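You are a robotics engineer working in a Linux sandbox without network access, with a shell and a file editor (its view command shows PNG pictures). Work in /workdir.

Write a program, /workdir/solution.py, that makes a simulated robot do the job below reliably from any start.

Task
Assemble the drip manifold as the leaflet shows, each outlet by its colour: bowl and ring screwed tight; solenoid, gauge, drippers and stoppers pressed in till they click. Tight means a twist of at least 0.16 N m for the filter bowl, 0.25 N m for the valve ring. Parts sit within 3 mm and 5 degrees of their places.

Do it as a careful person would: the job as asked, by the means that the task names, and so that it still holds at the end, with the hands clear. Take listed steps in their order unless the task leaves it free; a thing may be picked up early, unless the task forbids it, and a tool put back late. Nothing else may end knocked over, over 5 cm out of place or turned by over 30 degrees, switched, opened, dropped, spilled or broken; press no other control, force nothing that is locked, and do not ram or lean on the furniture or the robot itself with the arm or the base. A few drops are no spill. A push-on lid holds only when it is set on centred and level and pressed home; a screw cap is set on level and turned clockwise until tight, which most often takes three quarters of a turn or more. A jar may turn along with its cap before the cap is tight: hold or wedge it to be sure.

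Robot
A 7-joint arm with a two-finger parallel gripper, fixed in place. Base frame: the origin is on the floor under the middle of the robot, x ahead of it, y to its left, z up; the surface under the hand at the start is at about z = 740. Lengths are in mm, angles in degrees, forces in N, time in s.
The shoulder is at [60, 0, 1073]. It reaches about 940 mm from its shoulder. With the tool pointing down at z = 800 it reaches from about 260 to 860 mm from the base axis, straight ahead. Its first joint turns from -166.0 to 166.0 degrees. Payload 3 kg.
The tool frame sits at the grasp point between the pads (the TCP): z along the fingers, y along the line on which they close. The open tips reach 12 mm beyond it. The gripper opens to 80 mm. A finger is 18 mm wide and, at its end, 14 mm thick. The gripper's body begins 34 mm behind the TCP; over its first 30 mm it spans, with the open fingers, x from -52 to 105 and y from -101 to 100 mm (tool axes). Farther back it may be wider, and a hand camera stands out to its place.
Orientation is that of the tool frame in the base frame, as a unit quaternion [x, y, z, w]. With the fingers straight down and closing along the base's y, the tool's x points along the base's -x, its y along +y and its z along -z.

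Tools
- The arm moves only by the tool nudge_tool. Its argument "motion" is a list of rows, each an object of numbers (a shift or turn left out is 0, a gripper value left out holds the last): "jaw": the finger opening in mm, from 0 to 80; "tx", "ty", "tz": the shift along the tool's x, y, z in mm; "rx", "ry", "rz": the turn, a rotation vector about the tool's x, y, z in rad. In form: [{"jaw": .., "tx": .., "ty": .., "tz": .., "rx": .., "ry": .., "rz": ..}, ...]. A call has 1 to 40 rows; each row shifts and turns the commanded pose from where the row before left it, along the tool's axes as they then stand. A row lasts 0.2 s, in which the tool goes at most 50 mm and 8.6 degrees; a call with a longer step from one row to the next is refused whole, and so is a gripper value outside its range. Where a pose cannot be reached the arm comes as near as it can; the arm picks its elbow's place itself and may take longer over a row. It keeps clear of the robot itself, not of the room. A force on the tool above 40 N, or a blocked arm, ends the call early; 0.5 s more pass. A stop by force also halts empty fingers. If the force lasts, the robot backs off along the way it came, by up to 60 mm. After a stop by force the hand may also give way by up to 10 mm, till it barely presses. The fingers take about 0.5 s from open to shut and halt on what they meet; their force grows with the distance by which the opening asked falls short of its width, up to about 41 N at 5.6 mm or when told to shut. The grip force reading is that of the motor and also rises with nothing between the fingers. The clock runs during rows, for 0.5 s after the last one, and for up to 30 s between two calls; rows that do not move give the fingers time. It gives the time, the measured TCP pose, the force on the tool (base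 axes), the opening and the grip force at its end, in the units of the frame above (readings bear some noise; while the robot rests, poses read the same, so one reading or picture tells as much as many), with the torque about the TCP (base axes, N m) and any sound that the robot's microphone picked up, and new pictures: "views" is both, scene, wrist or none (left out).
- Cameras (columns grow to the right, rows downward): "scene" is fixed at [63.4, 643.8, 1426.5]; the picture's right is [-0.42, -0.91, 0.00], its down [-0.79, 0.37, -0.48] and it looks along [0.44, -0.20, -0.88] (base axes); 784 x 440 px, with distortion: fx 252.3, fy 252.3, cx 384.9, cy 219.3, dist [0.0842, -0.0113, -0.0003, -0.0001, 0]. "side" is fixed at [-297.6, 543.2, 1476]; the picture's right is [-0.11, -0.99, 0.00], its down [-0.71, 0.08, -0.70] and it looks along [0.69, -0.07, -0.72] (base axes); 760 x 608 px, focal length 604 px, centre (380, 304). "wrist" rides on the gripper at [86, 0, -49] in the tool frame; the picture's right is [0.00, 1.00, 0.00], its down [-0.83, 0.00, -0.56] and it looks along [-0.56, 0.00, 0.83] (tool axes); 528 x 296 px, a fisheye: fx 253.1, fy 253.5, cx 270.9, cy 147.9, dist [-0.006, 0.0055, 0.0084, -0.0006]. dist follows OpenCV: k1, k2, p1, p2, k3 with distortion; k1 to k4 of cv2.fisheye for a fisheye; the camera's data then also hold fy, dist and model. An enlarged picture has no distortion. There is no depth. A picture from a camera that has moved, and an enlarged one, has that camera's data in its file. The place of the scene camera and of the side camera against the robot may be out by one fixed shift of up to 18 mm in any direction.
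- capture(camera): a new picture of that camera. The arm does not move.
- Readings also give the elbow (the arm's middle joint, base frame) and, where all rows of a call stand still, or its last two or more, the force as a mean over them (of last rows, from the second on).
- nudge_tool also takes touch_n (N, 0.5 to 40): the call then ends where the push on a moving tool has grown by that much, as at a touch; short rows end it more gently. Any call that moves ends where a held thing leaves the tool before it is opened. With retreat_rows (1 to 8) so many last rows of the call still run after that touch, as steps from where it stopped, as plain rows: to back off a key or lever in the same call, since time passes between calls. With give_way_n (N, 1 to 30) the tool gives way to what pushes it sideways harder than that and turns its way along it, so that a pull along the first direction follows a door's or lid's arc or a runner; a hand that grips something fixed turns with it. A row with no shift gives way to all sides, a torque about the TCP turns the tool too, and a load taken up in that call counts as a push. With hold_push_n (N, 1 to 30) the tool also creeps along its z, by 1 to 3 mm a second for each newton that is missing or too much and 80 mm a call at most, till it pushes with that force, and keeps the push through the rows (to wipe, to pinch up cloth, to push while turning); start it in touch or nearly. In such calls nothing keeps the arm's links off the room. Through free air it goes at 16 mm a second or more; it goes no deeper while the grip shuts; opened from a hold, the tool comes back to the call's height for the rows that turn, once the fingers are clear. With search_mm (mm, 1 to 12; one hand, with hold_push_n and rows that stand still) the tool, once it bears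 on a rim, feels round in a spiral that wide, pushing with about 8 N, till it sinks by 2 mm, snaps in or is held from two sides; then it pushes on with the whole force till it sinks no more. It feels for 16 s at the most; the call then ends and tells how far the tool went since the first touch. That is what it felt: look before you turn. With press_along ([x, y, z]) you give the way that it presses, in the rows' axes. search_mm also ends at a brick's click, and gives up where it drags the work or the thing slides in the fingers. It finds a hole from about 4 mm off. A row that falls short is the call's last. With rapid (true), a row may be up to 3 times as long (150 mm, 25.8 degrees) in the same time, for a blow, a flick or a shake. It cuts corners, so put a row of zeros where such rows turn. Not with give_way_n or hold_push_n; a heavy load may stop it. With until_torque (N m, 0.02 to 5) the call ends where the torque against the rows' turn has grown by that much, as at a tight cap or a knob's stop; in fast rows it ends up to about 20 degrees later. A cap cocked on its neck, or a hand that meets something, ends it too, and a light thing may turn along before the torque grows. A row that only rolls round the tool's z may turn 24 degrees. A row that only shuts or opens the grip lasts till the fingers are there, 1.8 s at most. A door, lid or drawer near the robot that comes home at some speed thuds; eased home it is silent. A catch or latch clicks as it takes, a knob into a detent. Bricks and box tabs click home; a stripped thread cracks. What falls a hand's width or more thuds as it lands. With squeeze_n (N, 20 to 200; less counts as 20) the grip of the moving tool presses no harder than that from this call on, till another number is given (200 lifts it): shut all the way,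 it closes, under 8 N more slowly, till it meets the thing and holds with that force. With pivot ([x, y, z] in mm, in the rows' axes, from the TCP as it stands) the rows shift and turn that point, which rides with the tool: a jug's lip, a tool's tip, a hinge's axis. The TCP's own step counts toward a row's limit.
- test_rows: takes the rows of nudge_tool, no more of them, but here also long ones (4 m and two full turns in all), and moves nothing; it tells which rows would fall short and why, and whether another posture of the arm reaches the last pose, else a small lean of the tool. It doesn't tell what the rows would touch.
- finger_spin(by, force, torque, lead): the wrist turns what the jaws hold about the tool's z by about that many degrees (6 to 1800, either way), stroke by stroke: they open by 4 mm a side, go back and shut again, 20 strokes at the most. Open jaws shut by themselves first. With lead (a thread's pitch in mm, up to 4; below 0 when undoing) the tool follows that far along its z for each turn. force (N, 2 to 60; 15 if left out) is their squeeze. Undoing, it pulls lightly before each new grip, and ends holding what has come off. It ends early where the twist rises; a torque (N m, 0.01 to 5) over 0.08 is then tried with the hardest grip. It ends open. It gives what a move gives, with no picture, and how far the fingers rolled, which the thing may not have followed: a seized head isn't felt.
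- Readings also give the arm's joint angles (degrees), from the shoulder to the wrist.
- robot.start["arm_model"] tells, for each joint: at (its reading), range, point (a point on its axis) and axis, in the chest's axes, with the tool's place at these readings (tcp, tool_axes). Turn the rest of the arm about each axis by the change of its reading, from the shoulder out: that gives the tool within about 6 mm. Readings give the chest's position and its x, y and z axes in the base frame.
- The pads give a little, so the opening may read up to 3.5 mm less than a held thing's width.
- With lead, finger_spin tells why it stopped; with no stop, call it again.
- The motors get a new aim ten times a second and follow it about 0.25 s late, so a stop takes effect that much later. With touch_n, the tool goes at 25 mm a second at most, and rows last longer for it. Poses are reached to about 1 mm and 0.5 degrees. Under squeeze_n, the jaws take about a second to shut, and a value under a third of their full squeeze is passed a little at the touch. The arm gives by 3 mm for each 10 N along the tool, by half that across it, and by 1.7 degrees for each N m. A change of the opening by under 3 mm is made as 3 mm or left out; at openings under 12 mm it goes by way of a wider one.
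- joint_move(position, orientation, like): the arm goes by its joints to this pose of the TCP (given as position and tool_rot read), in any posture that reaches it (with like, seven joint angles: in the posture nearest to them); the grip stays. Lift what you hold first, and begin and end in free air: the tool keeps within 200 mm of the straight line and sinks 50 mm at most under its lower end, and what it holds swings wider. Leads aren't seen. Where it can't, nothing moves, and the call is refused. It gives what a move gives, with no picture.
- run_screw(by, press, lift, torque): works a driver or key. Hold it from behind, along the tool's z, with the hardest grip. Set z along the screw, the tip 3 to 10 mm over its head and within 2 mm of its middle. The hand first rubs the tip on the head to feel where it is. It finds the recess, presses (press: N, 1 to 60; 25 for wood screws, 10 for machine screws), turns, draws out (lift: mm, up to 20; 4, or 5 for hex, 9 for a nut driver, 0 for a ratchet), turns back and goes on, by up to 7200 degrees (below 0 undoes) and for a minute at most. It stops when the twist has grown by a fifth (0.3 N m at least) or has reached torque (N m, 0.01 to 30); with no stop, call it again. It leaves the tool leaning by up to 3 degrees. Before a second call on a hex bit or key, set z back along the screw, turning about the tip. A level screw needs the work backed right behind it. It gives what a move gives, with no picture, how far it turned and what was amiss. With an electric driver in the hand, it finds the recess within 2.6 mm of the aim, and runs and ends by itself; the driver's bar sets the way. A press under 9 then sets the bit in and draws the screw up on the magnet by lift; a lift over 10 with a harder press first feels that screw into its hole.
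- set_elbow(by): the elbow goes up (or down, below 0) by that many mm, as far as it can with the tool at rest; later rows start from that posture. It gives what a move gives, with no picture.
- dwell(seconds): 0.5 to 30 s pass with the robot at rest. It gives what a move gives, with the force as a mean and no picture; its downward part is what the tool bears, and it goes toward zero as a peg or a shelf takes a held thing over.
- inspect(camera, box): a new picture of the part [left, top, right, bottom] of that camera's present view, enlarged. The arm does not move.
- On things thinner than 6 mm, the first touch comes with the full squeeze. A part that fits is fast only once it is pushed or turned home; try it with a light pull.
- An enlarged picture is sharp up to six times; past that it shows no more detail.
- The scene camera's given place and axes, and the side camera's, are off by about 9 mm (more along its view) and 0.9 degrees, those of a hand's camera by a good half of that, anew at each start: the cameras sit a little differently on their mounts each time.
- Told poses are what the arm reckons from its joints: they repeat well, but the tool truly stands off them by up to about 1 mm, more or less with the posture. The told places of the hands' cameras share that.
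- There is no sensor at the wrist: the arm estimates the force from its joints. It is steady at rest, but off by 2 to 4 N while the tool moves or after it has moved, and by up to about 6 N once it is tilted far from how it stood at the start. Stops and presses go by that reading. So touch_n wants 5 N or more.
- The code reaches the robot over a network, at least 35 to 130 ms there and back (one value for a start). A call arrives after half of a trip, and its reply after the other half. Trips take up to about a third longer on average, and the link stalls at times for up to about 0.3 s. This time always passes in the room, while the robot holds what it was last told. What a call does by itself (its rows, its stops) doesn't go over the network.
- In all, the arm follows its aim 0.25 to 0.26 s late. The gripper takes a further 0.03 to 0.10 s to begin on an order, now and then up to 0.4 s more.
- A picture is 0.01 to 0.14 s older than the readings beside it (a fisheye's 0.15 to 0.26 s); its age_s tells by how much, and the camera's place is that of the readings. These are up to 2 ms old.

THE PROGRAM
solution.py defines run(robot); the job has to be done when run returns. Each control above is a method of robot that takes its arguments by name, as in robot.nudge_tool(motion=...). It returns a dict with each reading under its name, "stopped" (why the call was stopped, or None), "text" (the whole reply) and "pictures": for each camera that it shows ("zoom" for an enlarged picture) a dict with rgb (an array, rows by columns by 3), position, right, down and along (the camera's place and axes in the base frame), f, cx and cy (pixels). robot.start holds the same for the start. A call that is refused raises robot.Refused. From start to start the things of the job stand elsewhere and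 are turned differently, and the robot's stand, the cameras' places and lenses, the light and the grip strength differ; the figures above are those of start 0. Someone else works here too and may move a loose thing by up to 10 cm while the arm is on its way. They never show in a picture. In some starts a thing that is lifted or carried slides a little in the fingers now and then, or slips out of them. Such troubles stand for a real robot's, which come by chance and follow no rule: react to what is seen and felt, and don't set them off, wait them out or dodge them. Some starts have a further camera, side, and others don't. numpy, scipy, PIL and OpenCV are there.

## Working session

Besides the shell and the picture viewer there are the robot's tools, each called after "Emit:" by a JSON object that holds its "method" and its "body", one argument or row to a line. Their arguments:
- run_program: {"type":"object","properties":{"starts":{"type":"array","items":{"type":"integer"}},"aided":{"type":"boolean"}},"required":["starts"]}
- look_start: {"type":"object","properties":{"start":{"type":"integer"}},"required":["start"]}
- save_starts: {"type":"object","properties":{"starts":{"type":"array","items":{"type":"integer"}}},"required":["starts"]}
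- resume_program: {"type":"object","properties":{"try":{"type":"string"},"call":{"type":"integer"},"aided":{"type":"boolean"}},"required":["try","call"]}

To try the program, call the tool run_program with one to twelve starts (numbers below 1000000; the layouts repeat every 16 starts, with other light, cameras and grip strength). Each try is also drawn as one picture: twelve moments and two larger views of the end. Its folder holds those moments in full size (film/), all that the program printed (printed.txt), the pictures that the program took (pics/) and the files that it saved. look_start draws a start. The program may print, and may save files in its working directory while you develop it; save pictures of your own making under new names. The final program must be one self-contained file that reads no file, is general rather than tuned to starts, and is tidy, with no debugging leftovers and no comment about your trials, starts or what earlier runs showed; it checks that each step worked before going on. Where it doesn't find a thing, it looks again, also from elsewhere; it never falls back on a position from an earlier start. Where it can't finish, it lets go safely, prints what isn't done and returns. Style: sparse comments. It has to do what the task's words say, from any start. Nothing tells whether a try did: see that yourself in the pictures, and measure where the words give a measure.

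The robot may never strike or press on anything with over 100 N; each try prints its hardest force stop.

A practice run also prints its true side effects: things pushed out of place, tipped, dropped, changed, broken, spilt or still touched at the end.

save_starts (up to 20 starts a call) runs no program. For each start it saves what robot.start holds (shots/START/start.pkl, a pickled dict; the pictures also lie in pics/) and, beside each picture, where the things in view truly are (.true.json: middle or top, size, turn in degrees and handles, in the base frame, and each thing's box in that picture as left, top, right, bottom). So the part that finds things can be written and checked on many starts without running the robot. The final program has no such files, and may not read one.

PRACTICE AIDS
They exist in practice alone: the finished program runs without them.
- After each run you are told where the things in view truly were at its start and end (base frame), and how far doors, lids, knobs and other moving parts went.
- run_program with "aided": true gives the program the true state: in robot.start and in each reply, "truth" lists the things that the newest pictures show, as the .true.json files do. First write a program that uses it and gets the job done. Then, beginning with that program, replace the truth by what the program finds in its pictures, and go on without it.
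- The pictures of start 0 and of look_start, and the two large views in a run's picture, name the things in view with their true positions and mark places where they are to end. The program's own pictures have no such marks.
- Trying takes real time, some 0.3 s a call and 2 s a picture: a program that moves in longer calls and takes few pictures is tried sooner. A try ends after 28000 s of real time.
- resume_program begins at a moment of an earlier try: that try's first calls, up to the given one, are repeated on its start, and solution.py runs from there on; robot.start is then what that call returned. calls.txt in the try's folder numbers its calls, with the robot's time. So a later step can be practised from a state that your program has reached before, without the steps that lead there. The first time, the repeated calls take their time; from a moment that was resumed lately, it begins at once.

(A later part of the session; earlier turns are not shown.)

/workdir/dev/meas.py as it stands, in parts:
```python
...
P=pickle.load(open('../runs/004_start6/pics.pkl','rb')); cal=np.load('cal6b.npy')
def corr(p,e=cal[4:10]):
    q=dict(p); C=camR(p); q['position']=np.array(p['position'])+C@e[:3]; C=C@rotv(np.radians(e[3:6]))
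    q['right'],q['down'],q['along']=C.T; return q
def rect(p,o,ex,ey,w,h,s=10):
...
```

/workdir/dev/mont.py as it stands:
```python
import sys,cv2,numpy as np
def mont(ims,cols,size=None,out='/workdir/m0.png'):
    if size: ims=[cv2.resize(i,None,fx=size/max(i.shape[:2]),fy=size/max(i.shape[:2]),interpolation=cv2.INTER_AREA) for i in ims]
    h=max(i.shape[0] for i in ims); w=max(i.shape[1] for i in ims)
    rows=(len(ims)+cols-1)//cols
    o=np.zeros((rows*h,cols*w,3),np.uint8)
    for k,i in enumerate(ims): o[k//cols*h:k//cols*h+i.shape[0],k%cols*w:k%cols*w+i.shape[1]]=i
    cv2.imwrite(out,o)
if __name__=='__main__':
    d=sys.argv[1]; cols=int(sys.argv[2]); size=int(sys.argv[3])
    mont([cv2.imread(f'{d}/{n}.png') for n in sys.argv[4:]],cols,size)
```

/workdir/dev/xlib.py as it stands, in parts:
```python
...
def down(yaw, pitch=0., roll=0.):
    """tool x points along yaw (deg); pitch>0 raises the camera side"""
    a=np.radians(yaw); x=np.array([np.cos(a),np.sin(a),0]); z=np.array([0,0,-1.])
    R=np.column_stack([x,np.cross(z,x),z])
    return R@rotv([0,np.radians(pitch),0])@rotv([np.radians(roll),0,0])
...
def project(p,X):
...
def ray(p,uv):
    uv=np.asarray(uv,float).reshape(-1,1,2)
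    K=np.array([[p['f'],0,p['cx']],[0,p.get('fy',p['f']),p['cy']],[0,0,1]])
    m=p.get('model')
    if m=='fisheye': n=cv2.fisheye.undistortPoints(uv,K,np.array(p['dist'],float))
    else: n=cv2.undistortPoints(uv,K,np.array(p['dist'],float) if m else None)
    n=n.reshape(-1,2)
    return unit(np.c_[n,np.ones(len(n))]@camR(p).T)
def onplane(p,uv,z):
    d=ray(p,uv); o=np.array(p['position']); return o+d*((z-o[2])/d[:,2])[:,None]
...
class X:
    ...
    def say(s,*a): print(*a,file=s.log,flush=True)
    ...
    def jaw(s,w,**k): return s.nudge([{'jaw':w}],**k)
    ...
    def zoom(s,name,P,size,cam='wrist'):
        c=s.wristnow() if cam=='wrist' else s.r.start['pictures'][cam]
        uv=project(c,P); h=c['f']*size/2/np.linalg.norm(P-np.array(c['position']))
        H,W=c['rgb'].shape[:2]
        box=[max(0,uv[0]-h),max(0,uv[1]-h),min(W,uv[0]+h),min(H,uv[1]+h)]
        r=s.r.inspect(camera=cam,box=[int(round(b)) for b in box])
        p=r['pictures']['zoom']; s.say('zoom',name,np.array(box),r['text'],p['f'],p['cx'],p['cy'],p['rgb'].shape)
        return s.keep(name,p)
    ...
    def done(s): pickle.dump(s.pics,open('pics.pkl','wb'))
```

View /workdir/m0.png

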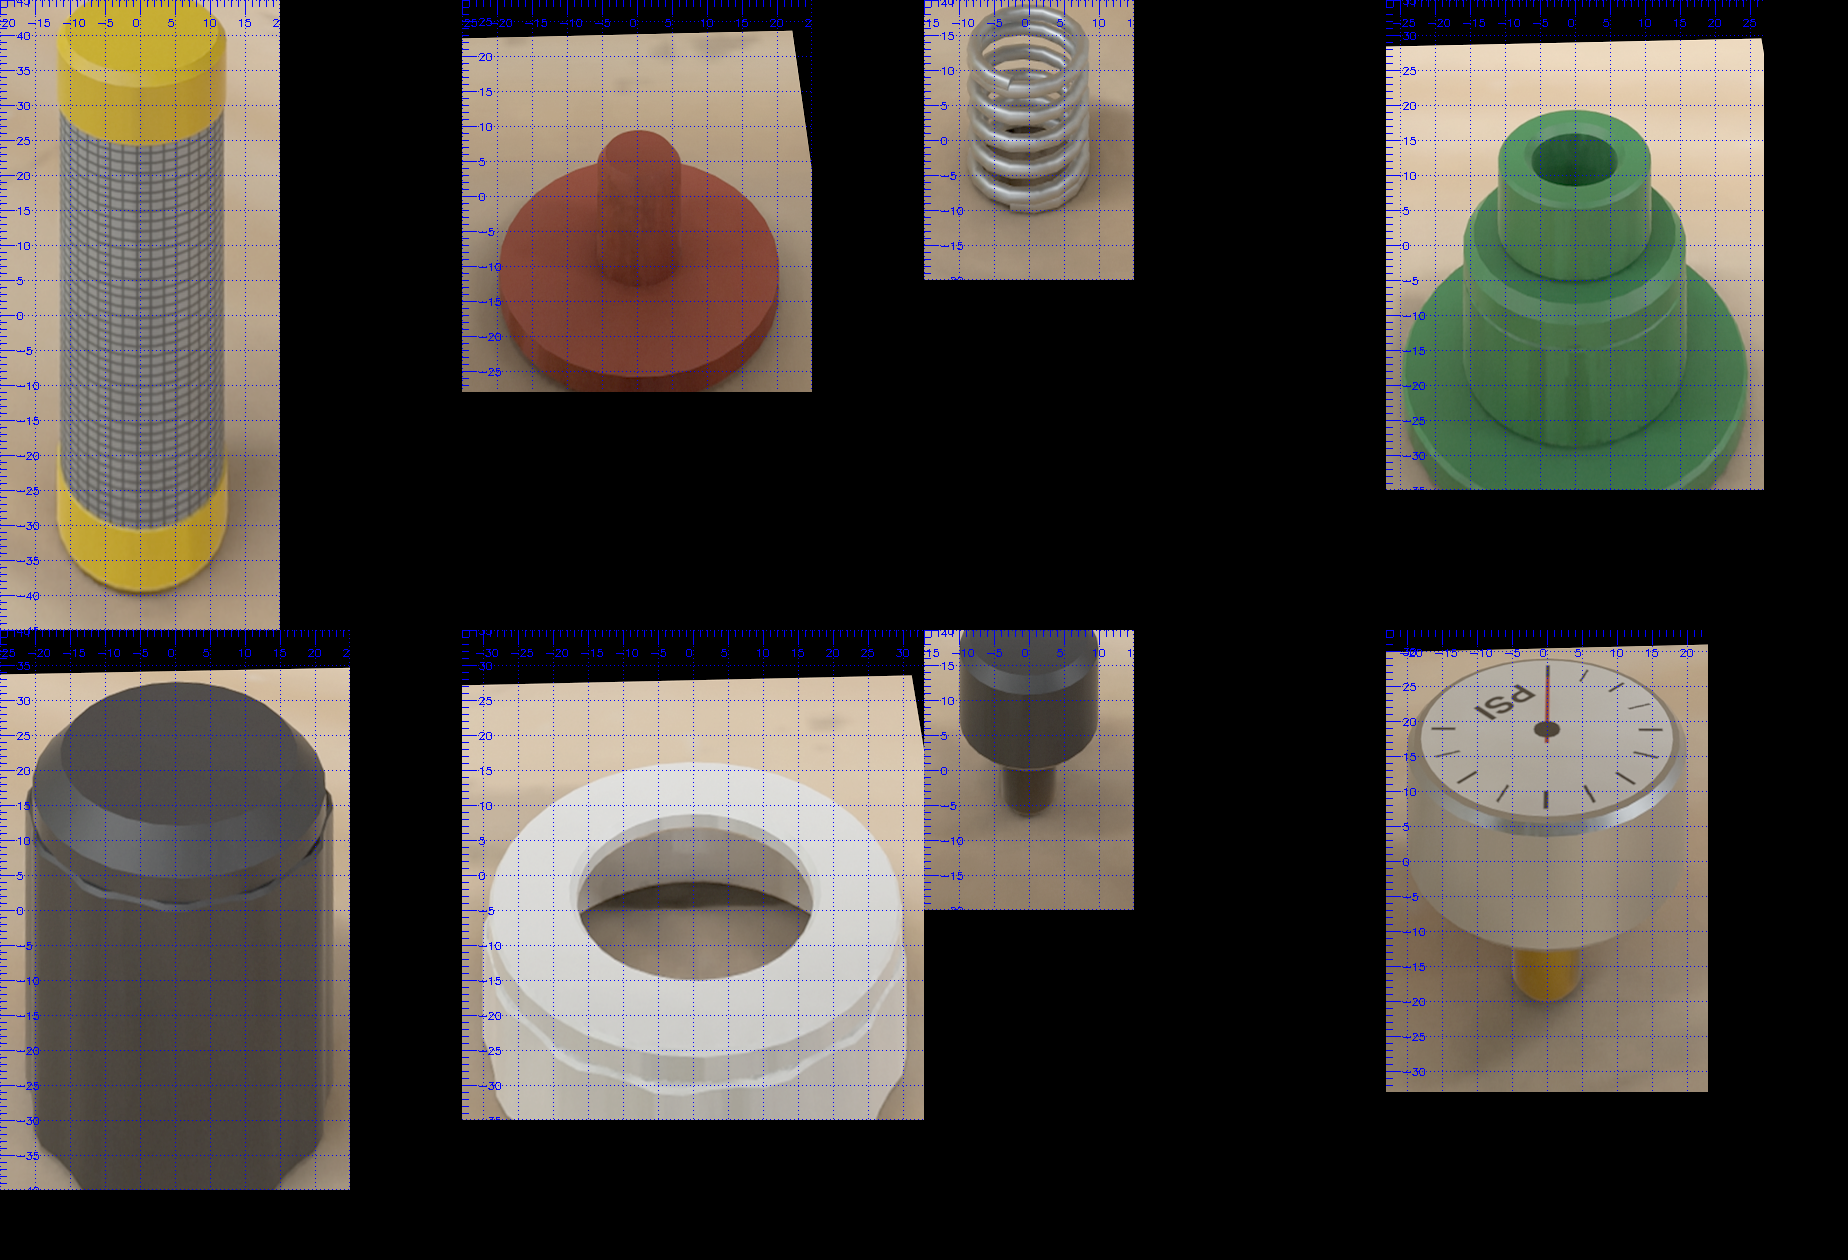

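```bash
cd /workdir/dev && cat > e3lib.py <<'EOF'
import re
def brief(r):
    t=r['text']; keep=[l for l in t.split('\n') if not re.match(r'(tool_rot|elbow|chest|joints allow|joint angles)',l)]
    return '; '.join(keep).replace('contact_','').replace('gripper_','').replace('position','p')
class Y(X):
    def nudge(s,rows,**k):
        s.last=s.r.nudge_tool(motion=rows,**k)
        if k or s.last['stopped'] or s.verbose or 'sound' in s.last['text']: s.say('  n',len(rows),k,'|',brief(s.last),'|',s.last['stopped'] or '')
        return s.last
    verbose=False
    def go(s,p,R=None,step=40,ang=7,jaw=None,**k):
        R=s.R if R is None else R
        rows=s.rows(p,R,step,ang)
        if jaw is not None: rows[0]['jaw']=jaw
        while rows:
            s.nudge(rows[:40],**k); rows=rows[40:]
            if s.last['stopped']: break
    def fine(s,p,R,n=3):
        for i in range(n):
            if np.linalg.norm((s.p-p)[:2])<.3 and abs(s.p[2]-p[2])<.6: break
            s.go(p,R)
    def truth(s,name,near=None):
        T=[]
        for cam in ('side','wrist'):
            r=s.r.capture(camera=cam); t=r['truth']; t=t['things'] if isinstance(t,dict) else t
            T=[a for a in t if a['name']==name]
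            if T and (near is None or min(np.linalg.norm(np.array(a['centre'])[:2]-near[:2]) for a in T)<60): break
        if near is not None: T.sort(key=lambda a:np.linalg.norm(np.array(a['centre'])[:2]-near[:2]))
        s.say('truth',[(a['name'],a['centre'],a['yaw'],a['tilt'],a['foot_top_z']) for a in T[:1]]); return T[0] if T else None
    def over(s,p,R,z=930,jaw=None):
        if s.p[2]<z-5: s.go([*s.p[:2],z])
        s.go([p[0],p[1],max(z,p[2])],R,jaw=jaw)
    def pick(s,name,xy,h,w,R,sq=200):
        s.say('== pick',name)
        p=np.array([*xy,740.+h]); s.over(p,R,jaw=w)
        t=s.truth(name,p)
        if t and np.linalg.norm(np.array(t['centre'][:2])-p[:2])>2: p[:2]=t['centre'][:2]; s.say('MOVED'); s.over(p,R)
        s.go(p+[0,0,25],R); s.go(p+[0,0,6],R); s.go(p,R); s.fine(p,R)
        s.nudge([{'jaw':0}],squeeze_n=sq); off=s.p-p
        s.go(s.p+[0,0,60],R); s.zoom('in_'+name.split()[-1],s.p+[0,0,-min(h,30)/2],max(50,h+15)); return off
    def lower(s,p,R,z0,touch=6,step=3):
        p=np.array(p,float); s.over(p,R)
        s.go([*p[:2],z0+12],R); s.go([*p[:2],z0+4],R); s.go([*p[:2],z0],R); s.fine(np.array([*p[:2],z0]),R)
        s.say('  hover',s.p-[*p[:2],z0],s.last['contact_force'])
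        s.go([*(p[:2]),p[2]],R,step=step,touch_n=touch)
    def leave(s,w,name):
        s.verbose=True; s.nudge([{}]*2); s.jaw(w); s.verbose=False; s.go(s.p+[0,0,70]); s.truth(name,s.p)
EOF
cat > e3.py <<'EOF'
def run(robot):
    x=Y(robot); R=down(180)
    F=np.array([550.8,200]); V=np.array([550.8,122.]); 
    o=x.pick('filter screen',[666.2,536],62,44,R,30)
    x.lower([*(F+o[:2]),825],R,810+62+3); x.leave(34,'filter screen')
    o=x.pick('filter bowl',[651,409.3],33,64,R)
    x.over([*F,930],R,z=930)
    x.lower([*(F+o[:2]),828],R,850+33)
    x.verbose=True
    x.nudge([{}]*3,hold_push_n=5)
    for i in range(5):
        x.nudge([{'rz':np.radians(-10)}]*2,hold_push_n=5)
    for i in range(10):
        x.nudge([{'rz':np.radians(10)}]*2,hold_push_n=5)
    x.truth('filter bowl')
    x.last=robot.finger_spin(by=720,force=30,torque=0.22,lead=2); x.say('spin',brief(x.last),x.last['stopped'])
    x.verbose=False
    x.leave(64,'filter bowl')
    o=x.pick('valve diaphragm',[671,182.2],23.5,32,R,30)
    x.lower([*(V+o[:2]),812],R,808+23.5+3); x.leave(20,'valve diaphragm')
    o=x.pick('diaphragm spring',[710,329.8],21.5,36,R,20)
    x.lower([*(V+o[:2]),815],R,820+21.5+3); x.leave(26,'diaphragm spring')
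    o=x.pick('valve bonnet',[436,433],21,50,R)
    x.lower([*(V+o[:2]),822],R,824+21+3); x.leave(42,'valve bonnet')
    x.zoom('bon_side',np.array([*V,815]),200,'side')
    x.done()
EOF
cat xlib.py e3lib.py e3.py > ../solution.py
```

```text
(no output)
```

Emit:
{"method": "run_program", "body": {
  "starts": [6],
  "aided": true
}}

```text
start 6: the program ran to its end; ended at 187 s after 142 calls; force stops 0; side effects: none; picture: runs/005_start6/film.png
truly, at the start (base frame, mm): filter screen middle [666.0, 536.0, 775.0], turned -60.0 degrees; valve diaphragm middle [671.0, 182.0, 749.0], turned -95.0 degrees; diaphragm spring middle [710.0, 330.0, 749.0], turned -179.0 degrees; valve bonnet middle [436.0, 433.0, 756.0], turned -40.0 degrees; filter bowl middle [651.0, 409.0, 763.0], turned 149.0 degrees; valve ring middle [368.0, 248.0, 749.0], turned 130.0 degrees; valve solenoid middle [693.0, -121.0, 753.0], turned -120.0 degrees; pressure gauge middle [762.0, -235.0, 758.0], turned 113.0 degrees; red dripper middle [451.0, 122.0, 750.0], turned 139.0 degrees; blue dripper middle [327.0, -236.0, 750.0], turned -48.0 degrees; black outlet stopper middle [423.0, -51.0, 752.0], turned -57.0 degrees; green dripper middle [778.0, -339.0, 750.0], turned 115.0 degrees; green dripper middle [684.0, -203.0, 750.0], turned 136.0 degrees; red dripper middle [723.0, -301.0, 750.0], turned -21.0 degrees; blue dripper middle [546.0, -455.0, 750.0], turned -118.0 degrees; black outlet stopper middle [377.0, -80.0, 752.0], turned -77.0 degrees
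truly, at the end (base frame, mm): valve diaphragm middle [541.0, 124.0, 810.0], turned -99.0 degrees; diaphragm spring middle [554.0, 118.0, 815.0], turned -138.0 degrees; valve bonnet middle [723.0, 125.0, 757.0], turned -117.0 degrees; filter bowl middle [537.0, 202.0, 827.0], turned -39.0 degrees; valve ring middle [368.0, 248.0, 749.0], turned 130.0 degrees; valve solenoid middle [693.0, -121.0, 753.0], turned -120.0 degrees; pressure gauge middle [762.0, -235.0, 758.0], turned 113.0 degrees; red dripper middle [451.0, 122.0, 750.0], turned 139.0 degrees; blue dripper middle [327.0, -236.0, 750.0], turned -48.0 degrees; black outlet stopper middle [423.0, -51.0, 752.0], turned -57.0 degrees; green dripper middle [778.0, -339.0, 750.0], turned 115.0 degrees; green dripper middle [684.0, -203.0, 750.0], turned 136.0 degrees; red dripper middle [723.0, -301.0, 750.0], turned -21.0 degrees; blue dripper middle [546.0, -455.0, 750.0], turned -118.0 degrees; black outlet stopper middle [377.0, -80.0, 752.0], turned -77.0 degrees; drip manifold body middle [545.0, 53.0, 775.0], turned -87.0 degrees
```

```bash
cd /workdir; grep -v '^zoom' runs/005_start6/log.txt | sed 's/width/w/; s/grip_force/g/; s/moment/m/' | cut -c1-330
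```

```text
== pick filter screen
truth [('filter screen', [666.0, 536.0, 775.0], -60.0, 0, [740.0, 810.0])]
  n 1 {'squeeze_n': 30} | time: 9.9; p: [663.3, 533.1, 807.0]; force: [1.3, 0.5, -0.3]; mean force: [1.15, 0.48, -0.16]; m: [0.36, 0.25, -0.1]; w: 23.2; g: 28.2 | 
  hover [-0.4 -0.1 -0.1] [-0.2, 1.2, -0.1]
  n 17 {'touch_n': 6} | time: 20.8; p: [547.9, 197.4, 874.6]; force: [0.4, -0.1, 1.0]; m: [0.25, 0.2, 0.08]; w: 23.2; g: 27.1; stopped in row 3: the force on the tool changed by as much as was asked; the commanded pose now lies on the row's line, as far along as the tool got | stopped in row 3: the force on the tool changed by a
  n 2 {} | time: 21.8; p: [547.7, 197.4, 874.2]; force: [0.8, -0.4, -0.4]; mean force: [0.75, -0.26, -0.2]; m: [0.28, -0.08, -0.1]; w: 23.2; g: 27.3 | 
  n 1 {} | time: 22.7; p: [547.8, 197.4, 874.2]; force: [0.7, -0.7, -0.4]; mean force: [0.64, -0.68, -0.29]; m: [0.24, -0.07, -0.1]; w: 34.2; g: 0.1 | 
truth [('filter screen', [550.0, 200.0, 805.0], -65.0, 0, [770.0, 840.0])]
== pick filter bowl
truth [('filter bowl', [651.0, 409.0, 763.0], 149.0, 0, [740.0, 787.0])]
  n 1 {'squeeze_n': 200} | time: 32.2; p: [650.6, 408.6, 773.9]; force: [1.4, 0.8, -0.5]; mean force: [1.21, 0.8, -0.41]; m: [0.19, 0.23, -0.12]; w: 43.6; g: 35.5 | 
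  hover [ 0.2  0.3 -1. ] [0.3, 1.7, 0.0]
  n 19 {'touch_n': 6} | time: 45.3; p: [549.9, 200.0, 843.4]; force: [-0.9, 0.9, -0.7]; m: [0.21, 0.03, 0.05]; w: 43.6; g: 35.1; stopped in row 16: the force on the tool changed by as much as was asked; the commanded pose now lies on the row's line, as far along as the tool got | stopped in row 16: the force on the tool changed 
  n 3 {'hold_push_n': 5} | time: 46.5; p: [549.9, 200.0, 843.4]; force: [-2.6, 0.0, 6.2]; mean force: [-2.39, 0.04, 4.95]; m: [0.17, 0.12, 0.08]; w: 43.6; g: 35.2 | 
  n 2 {'hold_push_n': 5} | time: 48.0; p: [550.2, 199.9, 842.9]; force: [-1.8, 0.7, 4.9]; m: [0.17, -0.17, -0.57]; w: 42.4; g: 34.4 | 
  n 2 {'hold_push_n': 5} | time: 48.9; p: [551.0, 200.2, 842.1]; force: [0.1, 0.8, 4.9]; m: [0.2, 0.16, -0.27]; w: 43.2; g: 34.9 | 
  n 2 {'hold_push_n': 5} | time: 49.9; p: [549.3, 199.7, 841.5]; force: [-4.7, 0.5, 4.3]; m: [0.28, -0.04, -0.71]; w: 43.6; g: 34.7 | 
  n 2 {'hold_push_n': 5} | time: 50.8; p: [549.7, 201.4, 840.8]; force: [-1.9, 5.2, 3.2]; m: [0.14, -0.06, -1.03]; w: 42.2; g: 33.1 | 
  n 2 {'hold_push_n': 5} | time: 51.8; p: [548.3, 201.4, 840.0]; force: [-4.9, 4.5, 3.4]; m: [0.17, -0.01, -0.58]; w: 43.2; g: 34.9 | 
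  n 2 {'hold_push_n': 5} | time: 52.8; p: [549.2, 201.4, 839.9]; force: [-2.2, 3.1, 3.8]; m: [0.15, -0.16, -0.03]; w: 43.2; g: 34.9 | 
  n 2 {'hold_push_n': 5} | time: 53.7; p: [550.0, 201.1, 839.7]; force: [-0.1, 2.2, 2.6]; m: [0.24, -0.01, -0.13]; w: 43.2; g: 35.4 | 
  n 2 {'hold_push_n': 5} | time: 54.7; p: [550.3, 200.8, 839.6]; force: [0.5, 1.2, 4.7]; m: [0.18, 0.01, -0.07]; w: 43.2; g: 35.0 | 
  n 2 {'hold_push_n': 5} | time: 55.6; p: [550.9, 199.9, 839.5]; force: [0.8, 1.7, 4.6]; m: [0.15, -0.1, -0.02]; w: 43.2; g: 34.8 | 
  n 2 {'hold_push_n': 5} | time: 56.6; p: [551.1, 198.9, 839.2]; force: [1.6, 0.2, 5.0]; m: [0.03, 0.08, 0.02]; w: 43.2; g: 35.4 | 
  n 2 {'hold_push_n': 5} | time: 57.5; p: [551.3, 198.1, 839.1]; force: [0.1, -3.5, 5.1]; m: [0.13, 0.28, 0.08]; w: 43.2; g: 35.1 | 
  n 2 {'hold_push_n': 5} | time: 58.5; p: [550.5, 197.4, 839.1]; force: [-2.4, -5.6, 3.3]; m: [0.2, 0.1, -0.15]; w: 43.2; g: 34.8 | 
  n 2 {'hold_push_n': 5} | time: 59.5; p: [550.1, 196.9, 838.9]; force: [-2.4, -5.3, 3.5]; m: [0.16, 0.02, -0.11]; w: 43.2; g: 35.0 | 
  n 2 {'hold_push_n': 5} | time: 60.5; p: [549.2, 196.6, 838.9]; force: [-3.2, -7.1, 4.4]; m: [0.35, 0.1, 0.09]; w: 43.2; g: 35.2 | 
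  n 2 {'hold_push_n': 5} | time: 61.6; p: [548.6, 196.6, 838.7]; force: [-6.6, -8.2, 5.3]; m: [0.25, 0.08, 0.01]; w: 43.2; g: 35.0 | 
truth [('filter bowl', [549.0, 199.0, 832.0], -47.0, 0, [808.0, 855.0])]
spin time: 114.1; p: [549.0, 199.9, 833.6]; force: [0.4, 1.1, 0.9]; mean force: [0.06, 1.17, 0.95]; m: [0.09, 0.06, 0.07]; w: 65.2; g: 0.0; fingers rolled: 720.0; strokes: 5 None
  n 2 {} | time: 115.0; p: [549.0, 199.9, 833.6]; force: [0.4, 1.1, 1.1]; mean force: [0.38, 1.1, 0.94]; m: [0.09, 0.08, 0.06]; w: 65.2; g: 0.0 | 
  n 1 {} | time: 115.8; p: [549.0, 199.9, 833.6]; force: [0.5, 1.3, 0.9]; mean force: [0.38, 1.11, 0.94]; m: [0.07, 0.09, 0.06]; w: 65.2; g: 0.0 | 
truth [('filter bowl', [549.0, 199.0, 827.0], -48.0, 0, [803.0, 850.0])]
== pick valve diaphragm
truth [('valve diaphragm', [671.0, 182.0, 749.0], -95.0, 0, [740.0, 758.0])]
  n 1 {'squeeze_n': 30} | time: 128.0; p: [669.7, 182.9, 763.1]; force: [0.4, 0.5, -0.7]; mean force: [0.46, 0.48, -0.58]; m: [0.01, 0.0, 0.06]; w: 9.4; g: 23.4 | 
  hover [-0.8 -0.5 -0.3] [0.3, 0.6, -0.9]
  n 8 {'touch_n': 6} | time: 138.0; p: [549.2, 123.4, 831.0]; force: [0.2, 0.4, 0.0]; m: [0.23, 0.1, -0.07]; w: 9.4; g: 23.2; stopped in row 3: the force on the tool changed by as much as was asked; the commanded pose now lies on the row's line, as far along as the tool got | stopped in row 3: the force on the tool changed by as
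  n 2 {} | time: 138.9; p: [549.2, 123.4, 831.0]; force: [0.1, 0.3, 0.1]; mean force: [0.16, 0.45, 0.0]; m: [0.24, 0.11, -0.08]; w: 9.4; g: 23.5 | 
  n 1 {} | time: 139.9; p: [548.7, 122.6, 830.7]; force: [0.3, 0.7, 0.1]; mean force: [0.17, 0.7, 0.13]; m: [0.14, 0.02, 0.08]; w: 20.4; g: 0.0 | 
truth [('valve diaphragm', [545.0, 124.0, 816.0], -95.0, 18, [800.0, 831.0])]
== pick diaphragm spring
truth [('diaphragm spring', [710.0, 330.0, 749.0], -179.0, 0, [740.0, 758.0])]
  n 1 {'squeeze_n': 20} | time: 150.9; p: [710.1, 329.8, 760.6]; force: [1.1, 1.4, 0.1]; mean force: [1.1, 1.26, 0.07]; m: [-0.06, 0.09, -0.1]; w: 17.6; g: 17.5 | 
  hover [ 0.  -0.1  0.3] [-0.1, 0.9, 1.3]
  n 10 {'touch_n': 6} | time: 159.9; p: [551.5, 121.6, 843.1]; force: [0.0, -0.5, 0.6]; m: [0.23, -0.19, -0.11]; w: 17.8; g: 18.5; stopped in row 3: the force on the tool changed by as much as was asked; the commanded pose now lies on the row's line, as far along as the tool got | stopped in row 3: the force on the tool changed 
  n 2 {} | time: 160.9; p: [550.8, 122.1, 843.4]; force: [-0.2, -0.6, 0.4]; mean force: [0.01, -0.49, 0.47]; m: [0.25, -0.15, -0.08]; w: 17.8; g: 17.8 | 
  n 1 {} | time: 161.8; p: [550.7, 122.1, 843.4]; force: [-0.1, -0.6, 0.5]; mean force: [-0.05, -0.54, 0.51]; m: [0.24, -0.15, -0.08]; w: 25.8; g: 0.0 | 
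truth [('diaphragm spring', [557.0, 119.0, 822.0], -127.0, 75, [808.0, 836.0])]
== pick valve bonnet
truth [('valve bonnet', [436.0, 433.0, 756.0], -40.0, 0, [740.0, 772.0])]
  n 1 {'squeeze_n': 200} | time: 172.1; p: [436.3, 433.4, 761.3]; force: [1.3, 1.6, 0.9]; mean force: [1.13, 1.47, 0.78]; m: [0.05, 0.13, -0.01]; w: 30.8; g: 34.4 | 
  hover [-0.2  0.1 -0.2] [1.6, -0.9, 0.3]
  n 9 {'touch_n': 6} | time: 184.0; p: [550.8, 122.7, 846.3]; force: [1.5, -1.1, 0.0]; m: [0.32, 0.17, 0.04]; w: 30.8; g: 34.8; stopped in row 3: the force on the tool changed by as much as was asked; the commanded pose now lies on the row's line, as far along as the tool got | stopped in row 3: the force on the tool changed by 
  n 2 {} | time: 185.0; p: [550.9, 122.7, 846.3]; force: [1.6, -1.2, -0.2]; mean force: [1.55, -1.07, -0.1]; m: [0.32, 0.18, 0.04]; w: 30.8; g: 34.9 | 
  n 1 {} | time: 185.9; p: [550.9, 122.7, 846.3]; force: [1.6, -1.1, 0.1]; mean force: [1.52, -1.07, 0.1]; m: [0.32, 0.17, 0.04]; w: 41.8; g: 0.0 | 
truth [('valve bonnet', [723.0, 126.0, 759.0], -118.0, 1, [743.0, 776.0])]
```

```bash
cd /workdir/dev; python3 - <<'EOF'
from meas import *
import meas
Q=pickle.load(open('../runs/003_start6/pics.pkl','rb'))
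ex=np.array([0,-1.,0]); ey=np.array([1.,0,0]); O=np.array([550.8,-60.04,0])
def M(X): return np.c_[(X-O)@ex,(X-O)@ey,X[:,2]-740]
def tri(obs):
    A=np.zeros((3,3)); b=np.zeros(3)
    for p,uv in obs:
        d=ray(p,uv)[0]; N=np.eye(3)-np.outer(d,d); A+=N; b+=N@np.array(p['position'])
    return np.linalg.solve(A,b)
b0,b1,b3,om,oz=[corr(Q[k]) for k in ('blk0','blk1','blk3','ov0m','ov0z')]
print('board near corner top',M(tri([(b0,[57,111]),(b1,[80,152]),(om,[91,207])])[None]))
print('board', M(onplane(om,[[91,207],[476,207],[461,302],[109,302]],752)))
print('block', M(onplane(b1,[[72,181],[450,181],[446,350],[76,350]],795)))
print('inlet', M(onplane(om,[[488,249],[488,276],[468,262]],775)))
print('leaf bottom', M(onplane(om,[[148,402],[478,402]],740)))
S=pickle.load(open('../shots/6/start.pkl','rb'))['pictures']['side']
print('leaf side',M(onplane(S,[[319,251],[491,331],[562,269]],740)))
print('leaf top',M(tri([(S,[360,75]),(oz,[352,400])])[None]))
r8=corr(P['rack80']); r2=corr(P['rack21'])
k=528/320
print('rack8',M(onplane(r8,np.array([[16,161],[76,161],[136,161],[196,161],[33,201],[86,201],[139,201],[193,201],[230,139],[217,217]])*k,756)))
print('rack2',M(onplane(r8,np.array([[98,275],[154,275],[62,261],[185,261],[183,289]])*k,756)),M(onplane(r2,np.array([[33,202],[167,202],[238,134],[236,271]])*k,756)))
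print('rack hole', M(tri([(r8,np.array([154,275])*k),(r2,np.array([167,202])*k)])[None]))
# leaflet plane tilt scan
import json
def side(n):
    p=json.load(open(f'../runs/002_start6/pics/{n}_zoom.json')); p['rgb']=cv2.imread(f'../runs/002_start6/pics/{n}_zoom.png')[:,:,::-1]; return p
ims=[]
f40=corr(P['fz40']); 
for uvs in ([[91,270],[117,289]],):
    pass
mont([om['rgb'][:,:,::-1],f40['rgb'][:,:,::-1],side('001')['rgb'][:,:,::-1]],3)
EOF
```

```text
board near corner top [[ 88.61 -54.07  17.44]]
board [[  90.93  -51.9    12.  ]
 [-311.36  -51.09   12.  ]
 [-314.31   57.35   12.  ]
 [  87.37   58.04   12.  ]]
block [[ 80.1  -37.35  55.  ]
 [-80.35 -36.81  55.  ]
 [-80.49  35.77  55.  ]
 [ 80.65  35.83  55.  ]]
inlet [[-318.63  -12.57   35.  ]
 [-324.31   16.8    35.  ]
 [-300.95    1.39   35.  ]]
leaf bottom [[  61.82  207.75    0.  ]
 [-366.92  204.98    0.  ]]
leaf side [[-273.2   104.81    0.  ]
 [ 116.35  125.86   -0.  ]
 [ 146.16  352.29    0.  ]]
leaf top [[-379.08  402.11  201.48]]
rack8 [[ 289.85 -110.92   16.  ]
 [ 247.04 -110.95   16.  ]
 [ 204.48 -110.98   16.  ]
 [ 162.16 -111.01   16.  ]
 [ 289.75  -62.2    16.  ]
 [ 247.1   -62.38   16.  ]
 [ 204.7   -62.55   16.  ]
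 [ 161.74  -62.73   16.  ]
 [ 140.97 -133.16   16.  ]
 [ 140.51  -39.89   16.  ]]
rack2 [[254.11  70.47  16.  ]
 [195.43  69.7   16.  ]
 [286.06  39.73  16.  ]
 [164.3   38.39  16.  ]
 [164.05 104.03  16.  ]] [[253.59  65.    16.  ]
 [195.17  64.77  16.  ]
 [164.7   35.13  16.  ]
 [164.78  95.22  16.  ]]
rack hole [[195.22  64.45  18.08]]
```

View /workdir/m0.png

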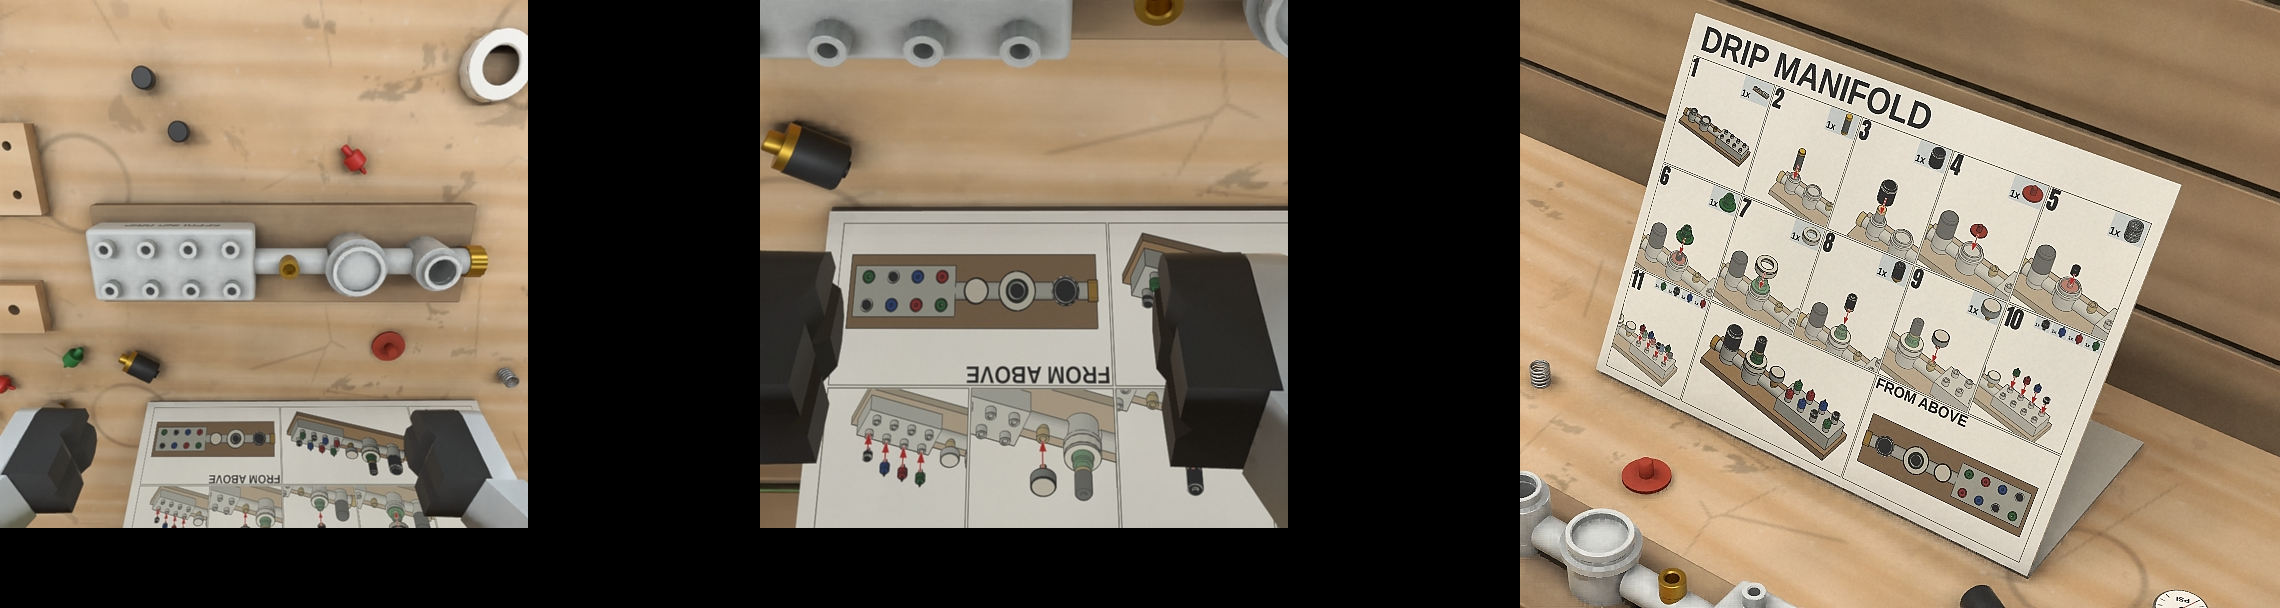

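```bash
cd /workdir/dev; python3 - <<'EOF'
from meas import *
import json
Q=pickle.load(open('../runs/003_start6/pics.pkl','rb'))
ex=np.array([0,-1.,0]); ey=np.array([1.,0,0]); O=np.array([550.8,-60.04,0])
def M(X): X=np.atleast_2d(X); return np.c_[(X-O)@ex,(X-O)@ey,X[:,2]-740]
p=json.load(open(f'../runs/002_start6/pics/001_zoom.json'))
uv=np.array([[77,371],[511,570],[661,184],[176,13.]])
K=np.array([[p['f'],0,p['cx']],[0,p['f'],p['cy']],[0,0,1]])
def res(x):
    o=np.array([x[0],x[1],x[2]]); a=np.radians(x[3]); t=np.radians(x[4]); u=np.array([np.cos(a),np.sin(a),0]); n=np.cross([0,0,1],u); v=n*np.sin(t)+np.array([0,0,np.cos(t)])
    X=np.array([o,o+420*u,o+420*u+x[5]*v,o+x[5]*v]); return (project(p,X)-uv).ravel()
r=least_squares(res,[750,300,740,-90,20,300]); print(r.x,abs(r.fun).max(),M(r.x[:3]))
print('rear foot',M(onplane(p,[[511,576],[623,441]],740)))
om=corr(Q['ov0m']); f40=corr(P['fz40'])
for z in (740,743,745): print(z,M(onplane(om,[[148,403],[476,402]],z)),M(onplane(f40,[[70,211]],z)))
# constancy of the scenery in the side views
ims=[]
for s in range(16):
    S=pickle.load(open(f'../shots/{s}/start.pkl','rb'))['pictures']['side']
    T=json.load(open(f'../shots/{s}/pics/000_side.true.json'))['things']; c=np.mean([t['centre'] for t in T],0)
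    ims.append(rect(S,[c[0],c[1],745],np.array([0,-1.,0]),np.array([1.,0,0]),1300,1300,.3) if False else None)
EOF
```

```text
[751.23 291.02 732.48 -88.46  30.16 300.41] 1.7375831783405147 [[-351.06  200.43   -7.52]]
rear foot [[ 74.55 200.58   0.  ]
 [ 69.94 388.71   0.  ]]
740 [[  61.99  209.35    0.  ]
 [-364.36  204.99    0.  ]] [[ 61.54 210.02   0.  ]]
743 [[  60.82  206.86    3.  ]
 [-362.36  202.54    3.  ]] [[ 60.29 206.11   3.  ]]
745 [[  60.05  205.2     5.  ]
 [-361.03  200.9     5.  ]] [[ 59.46 203.5    5.  ]]
```

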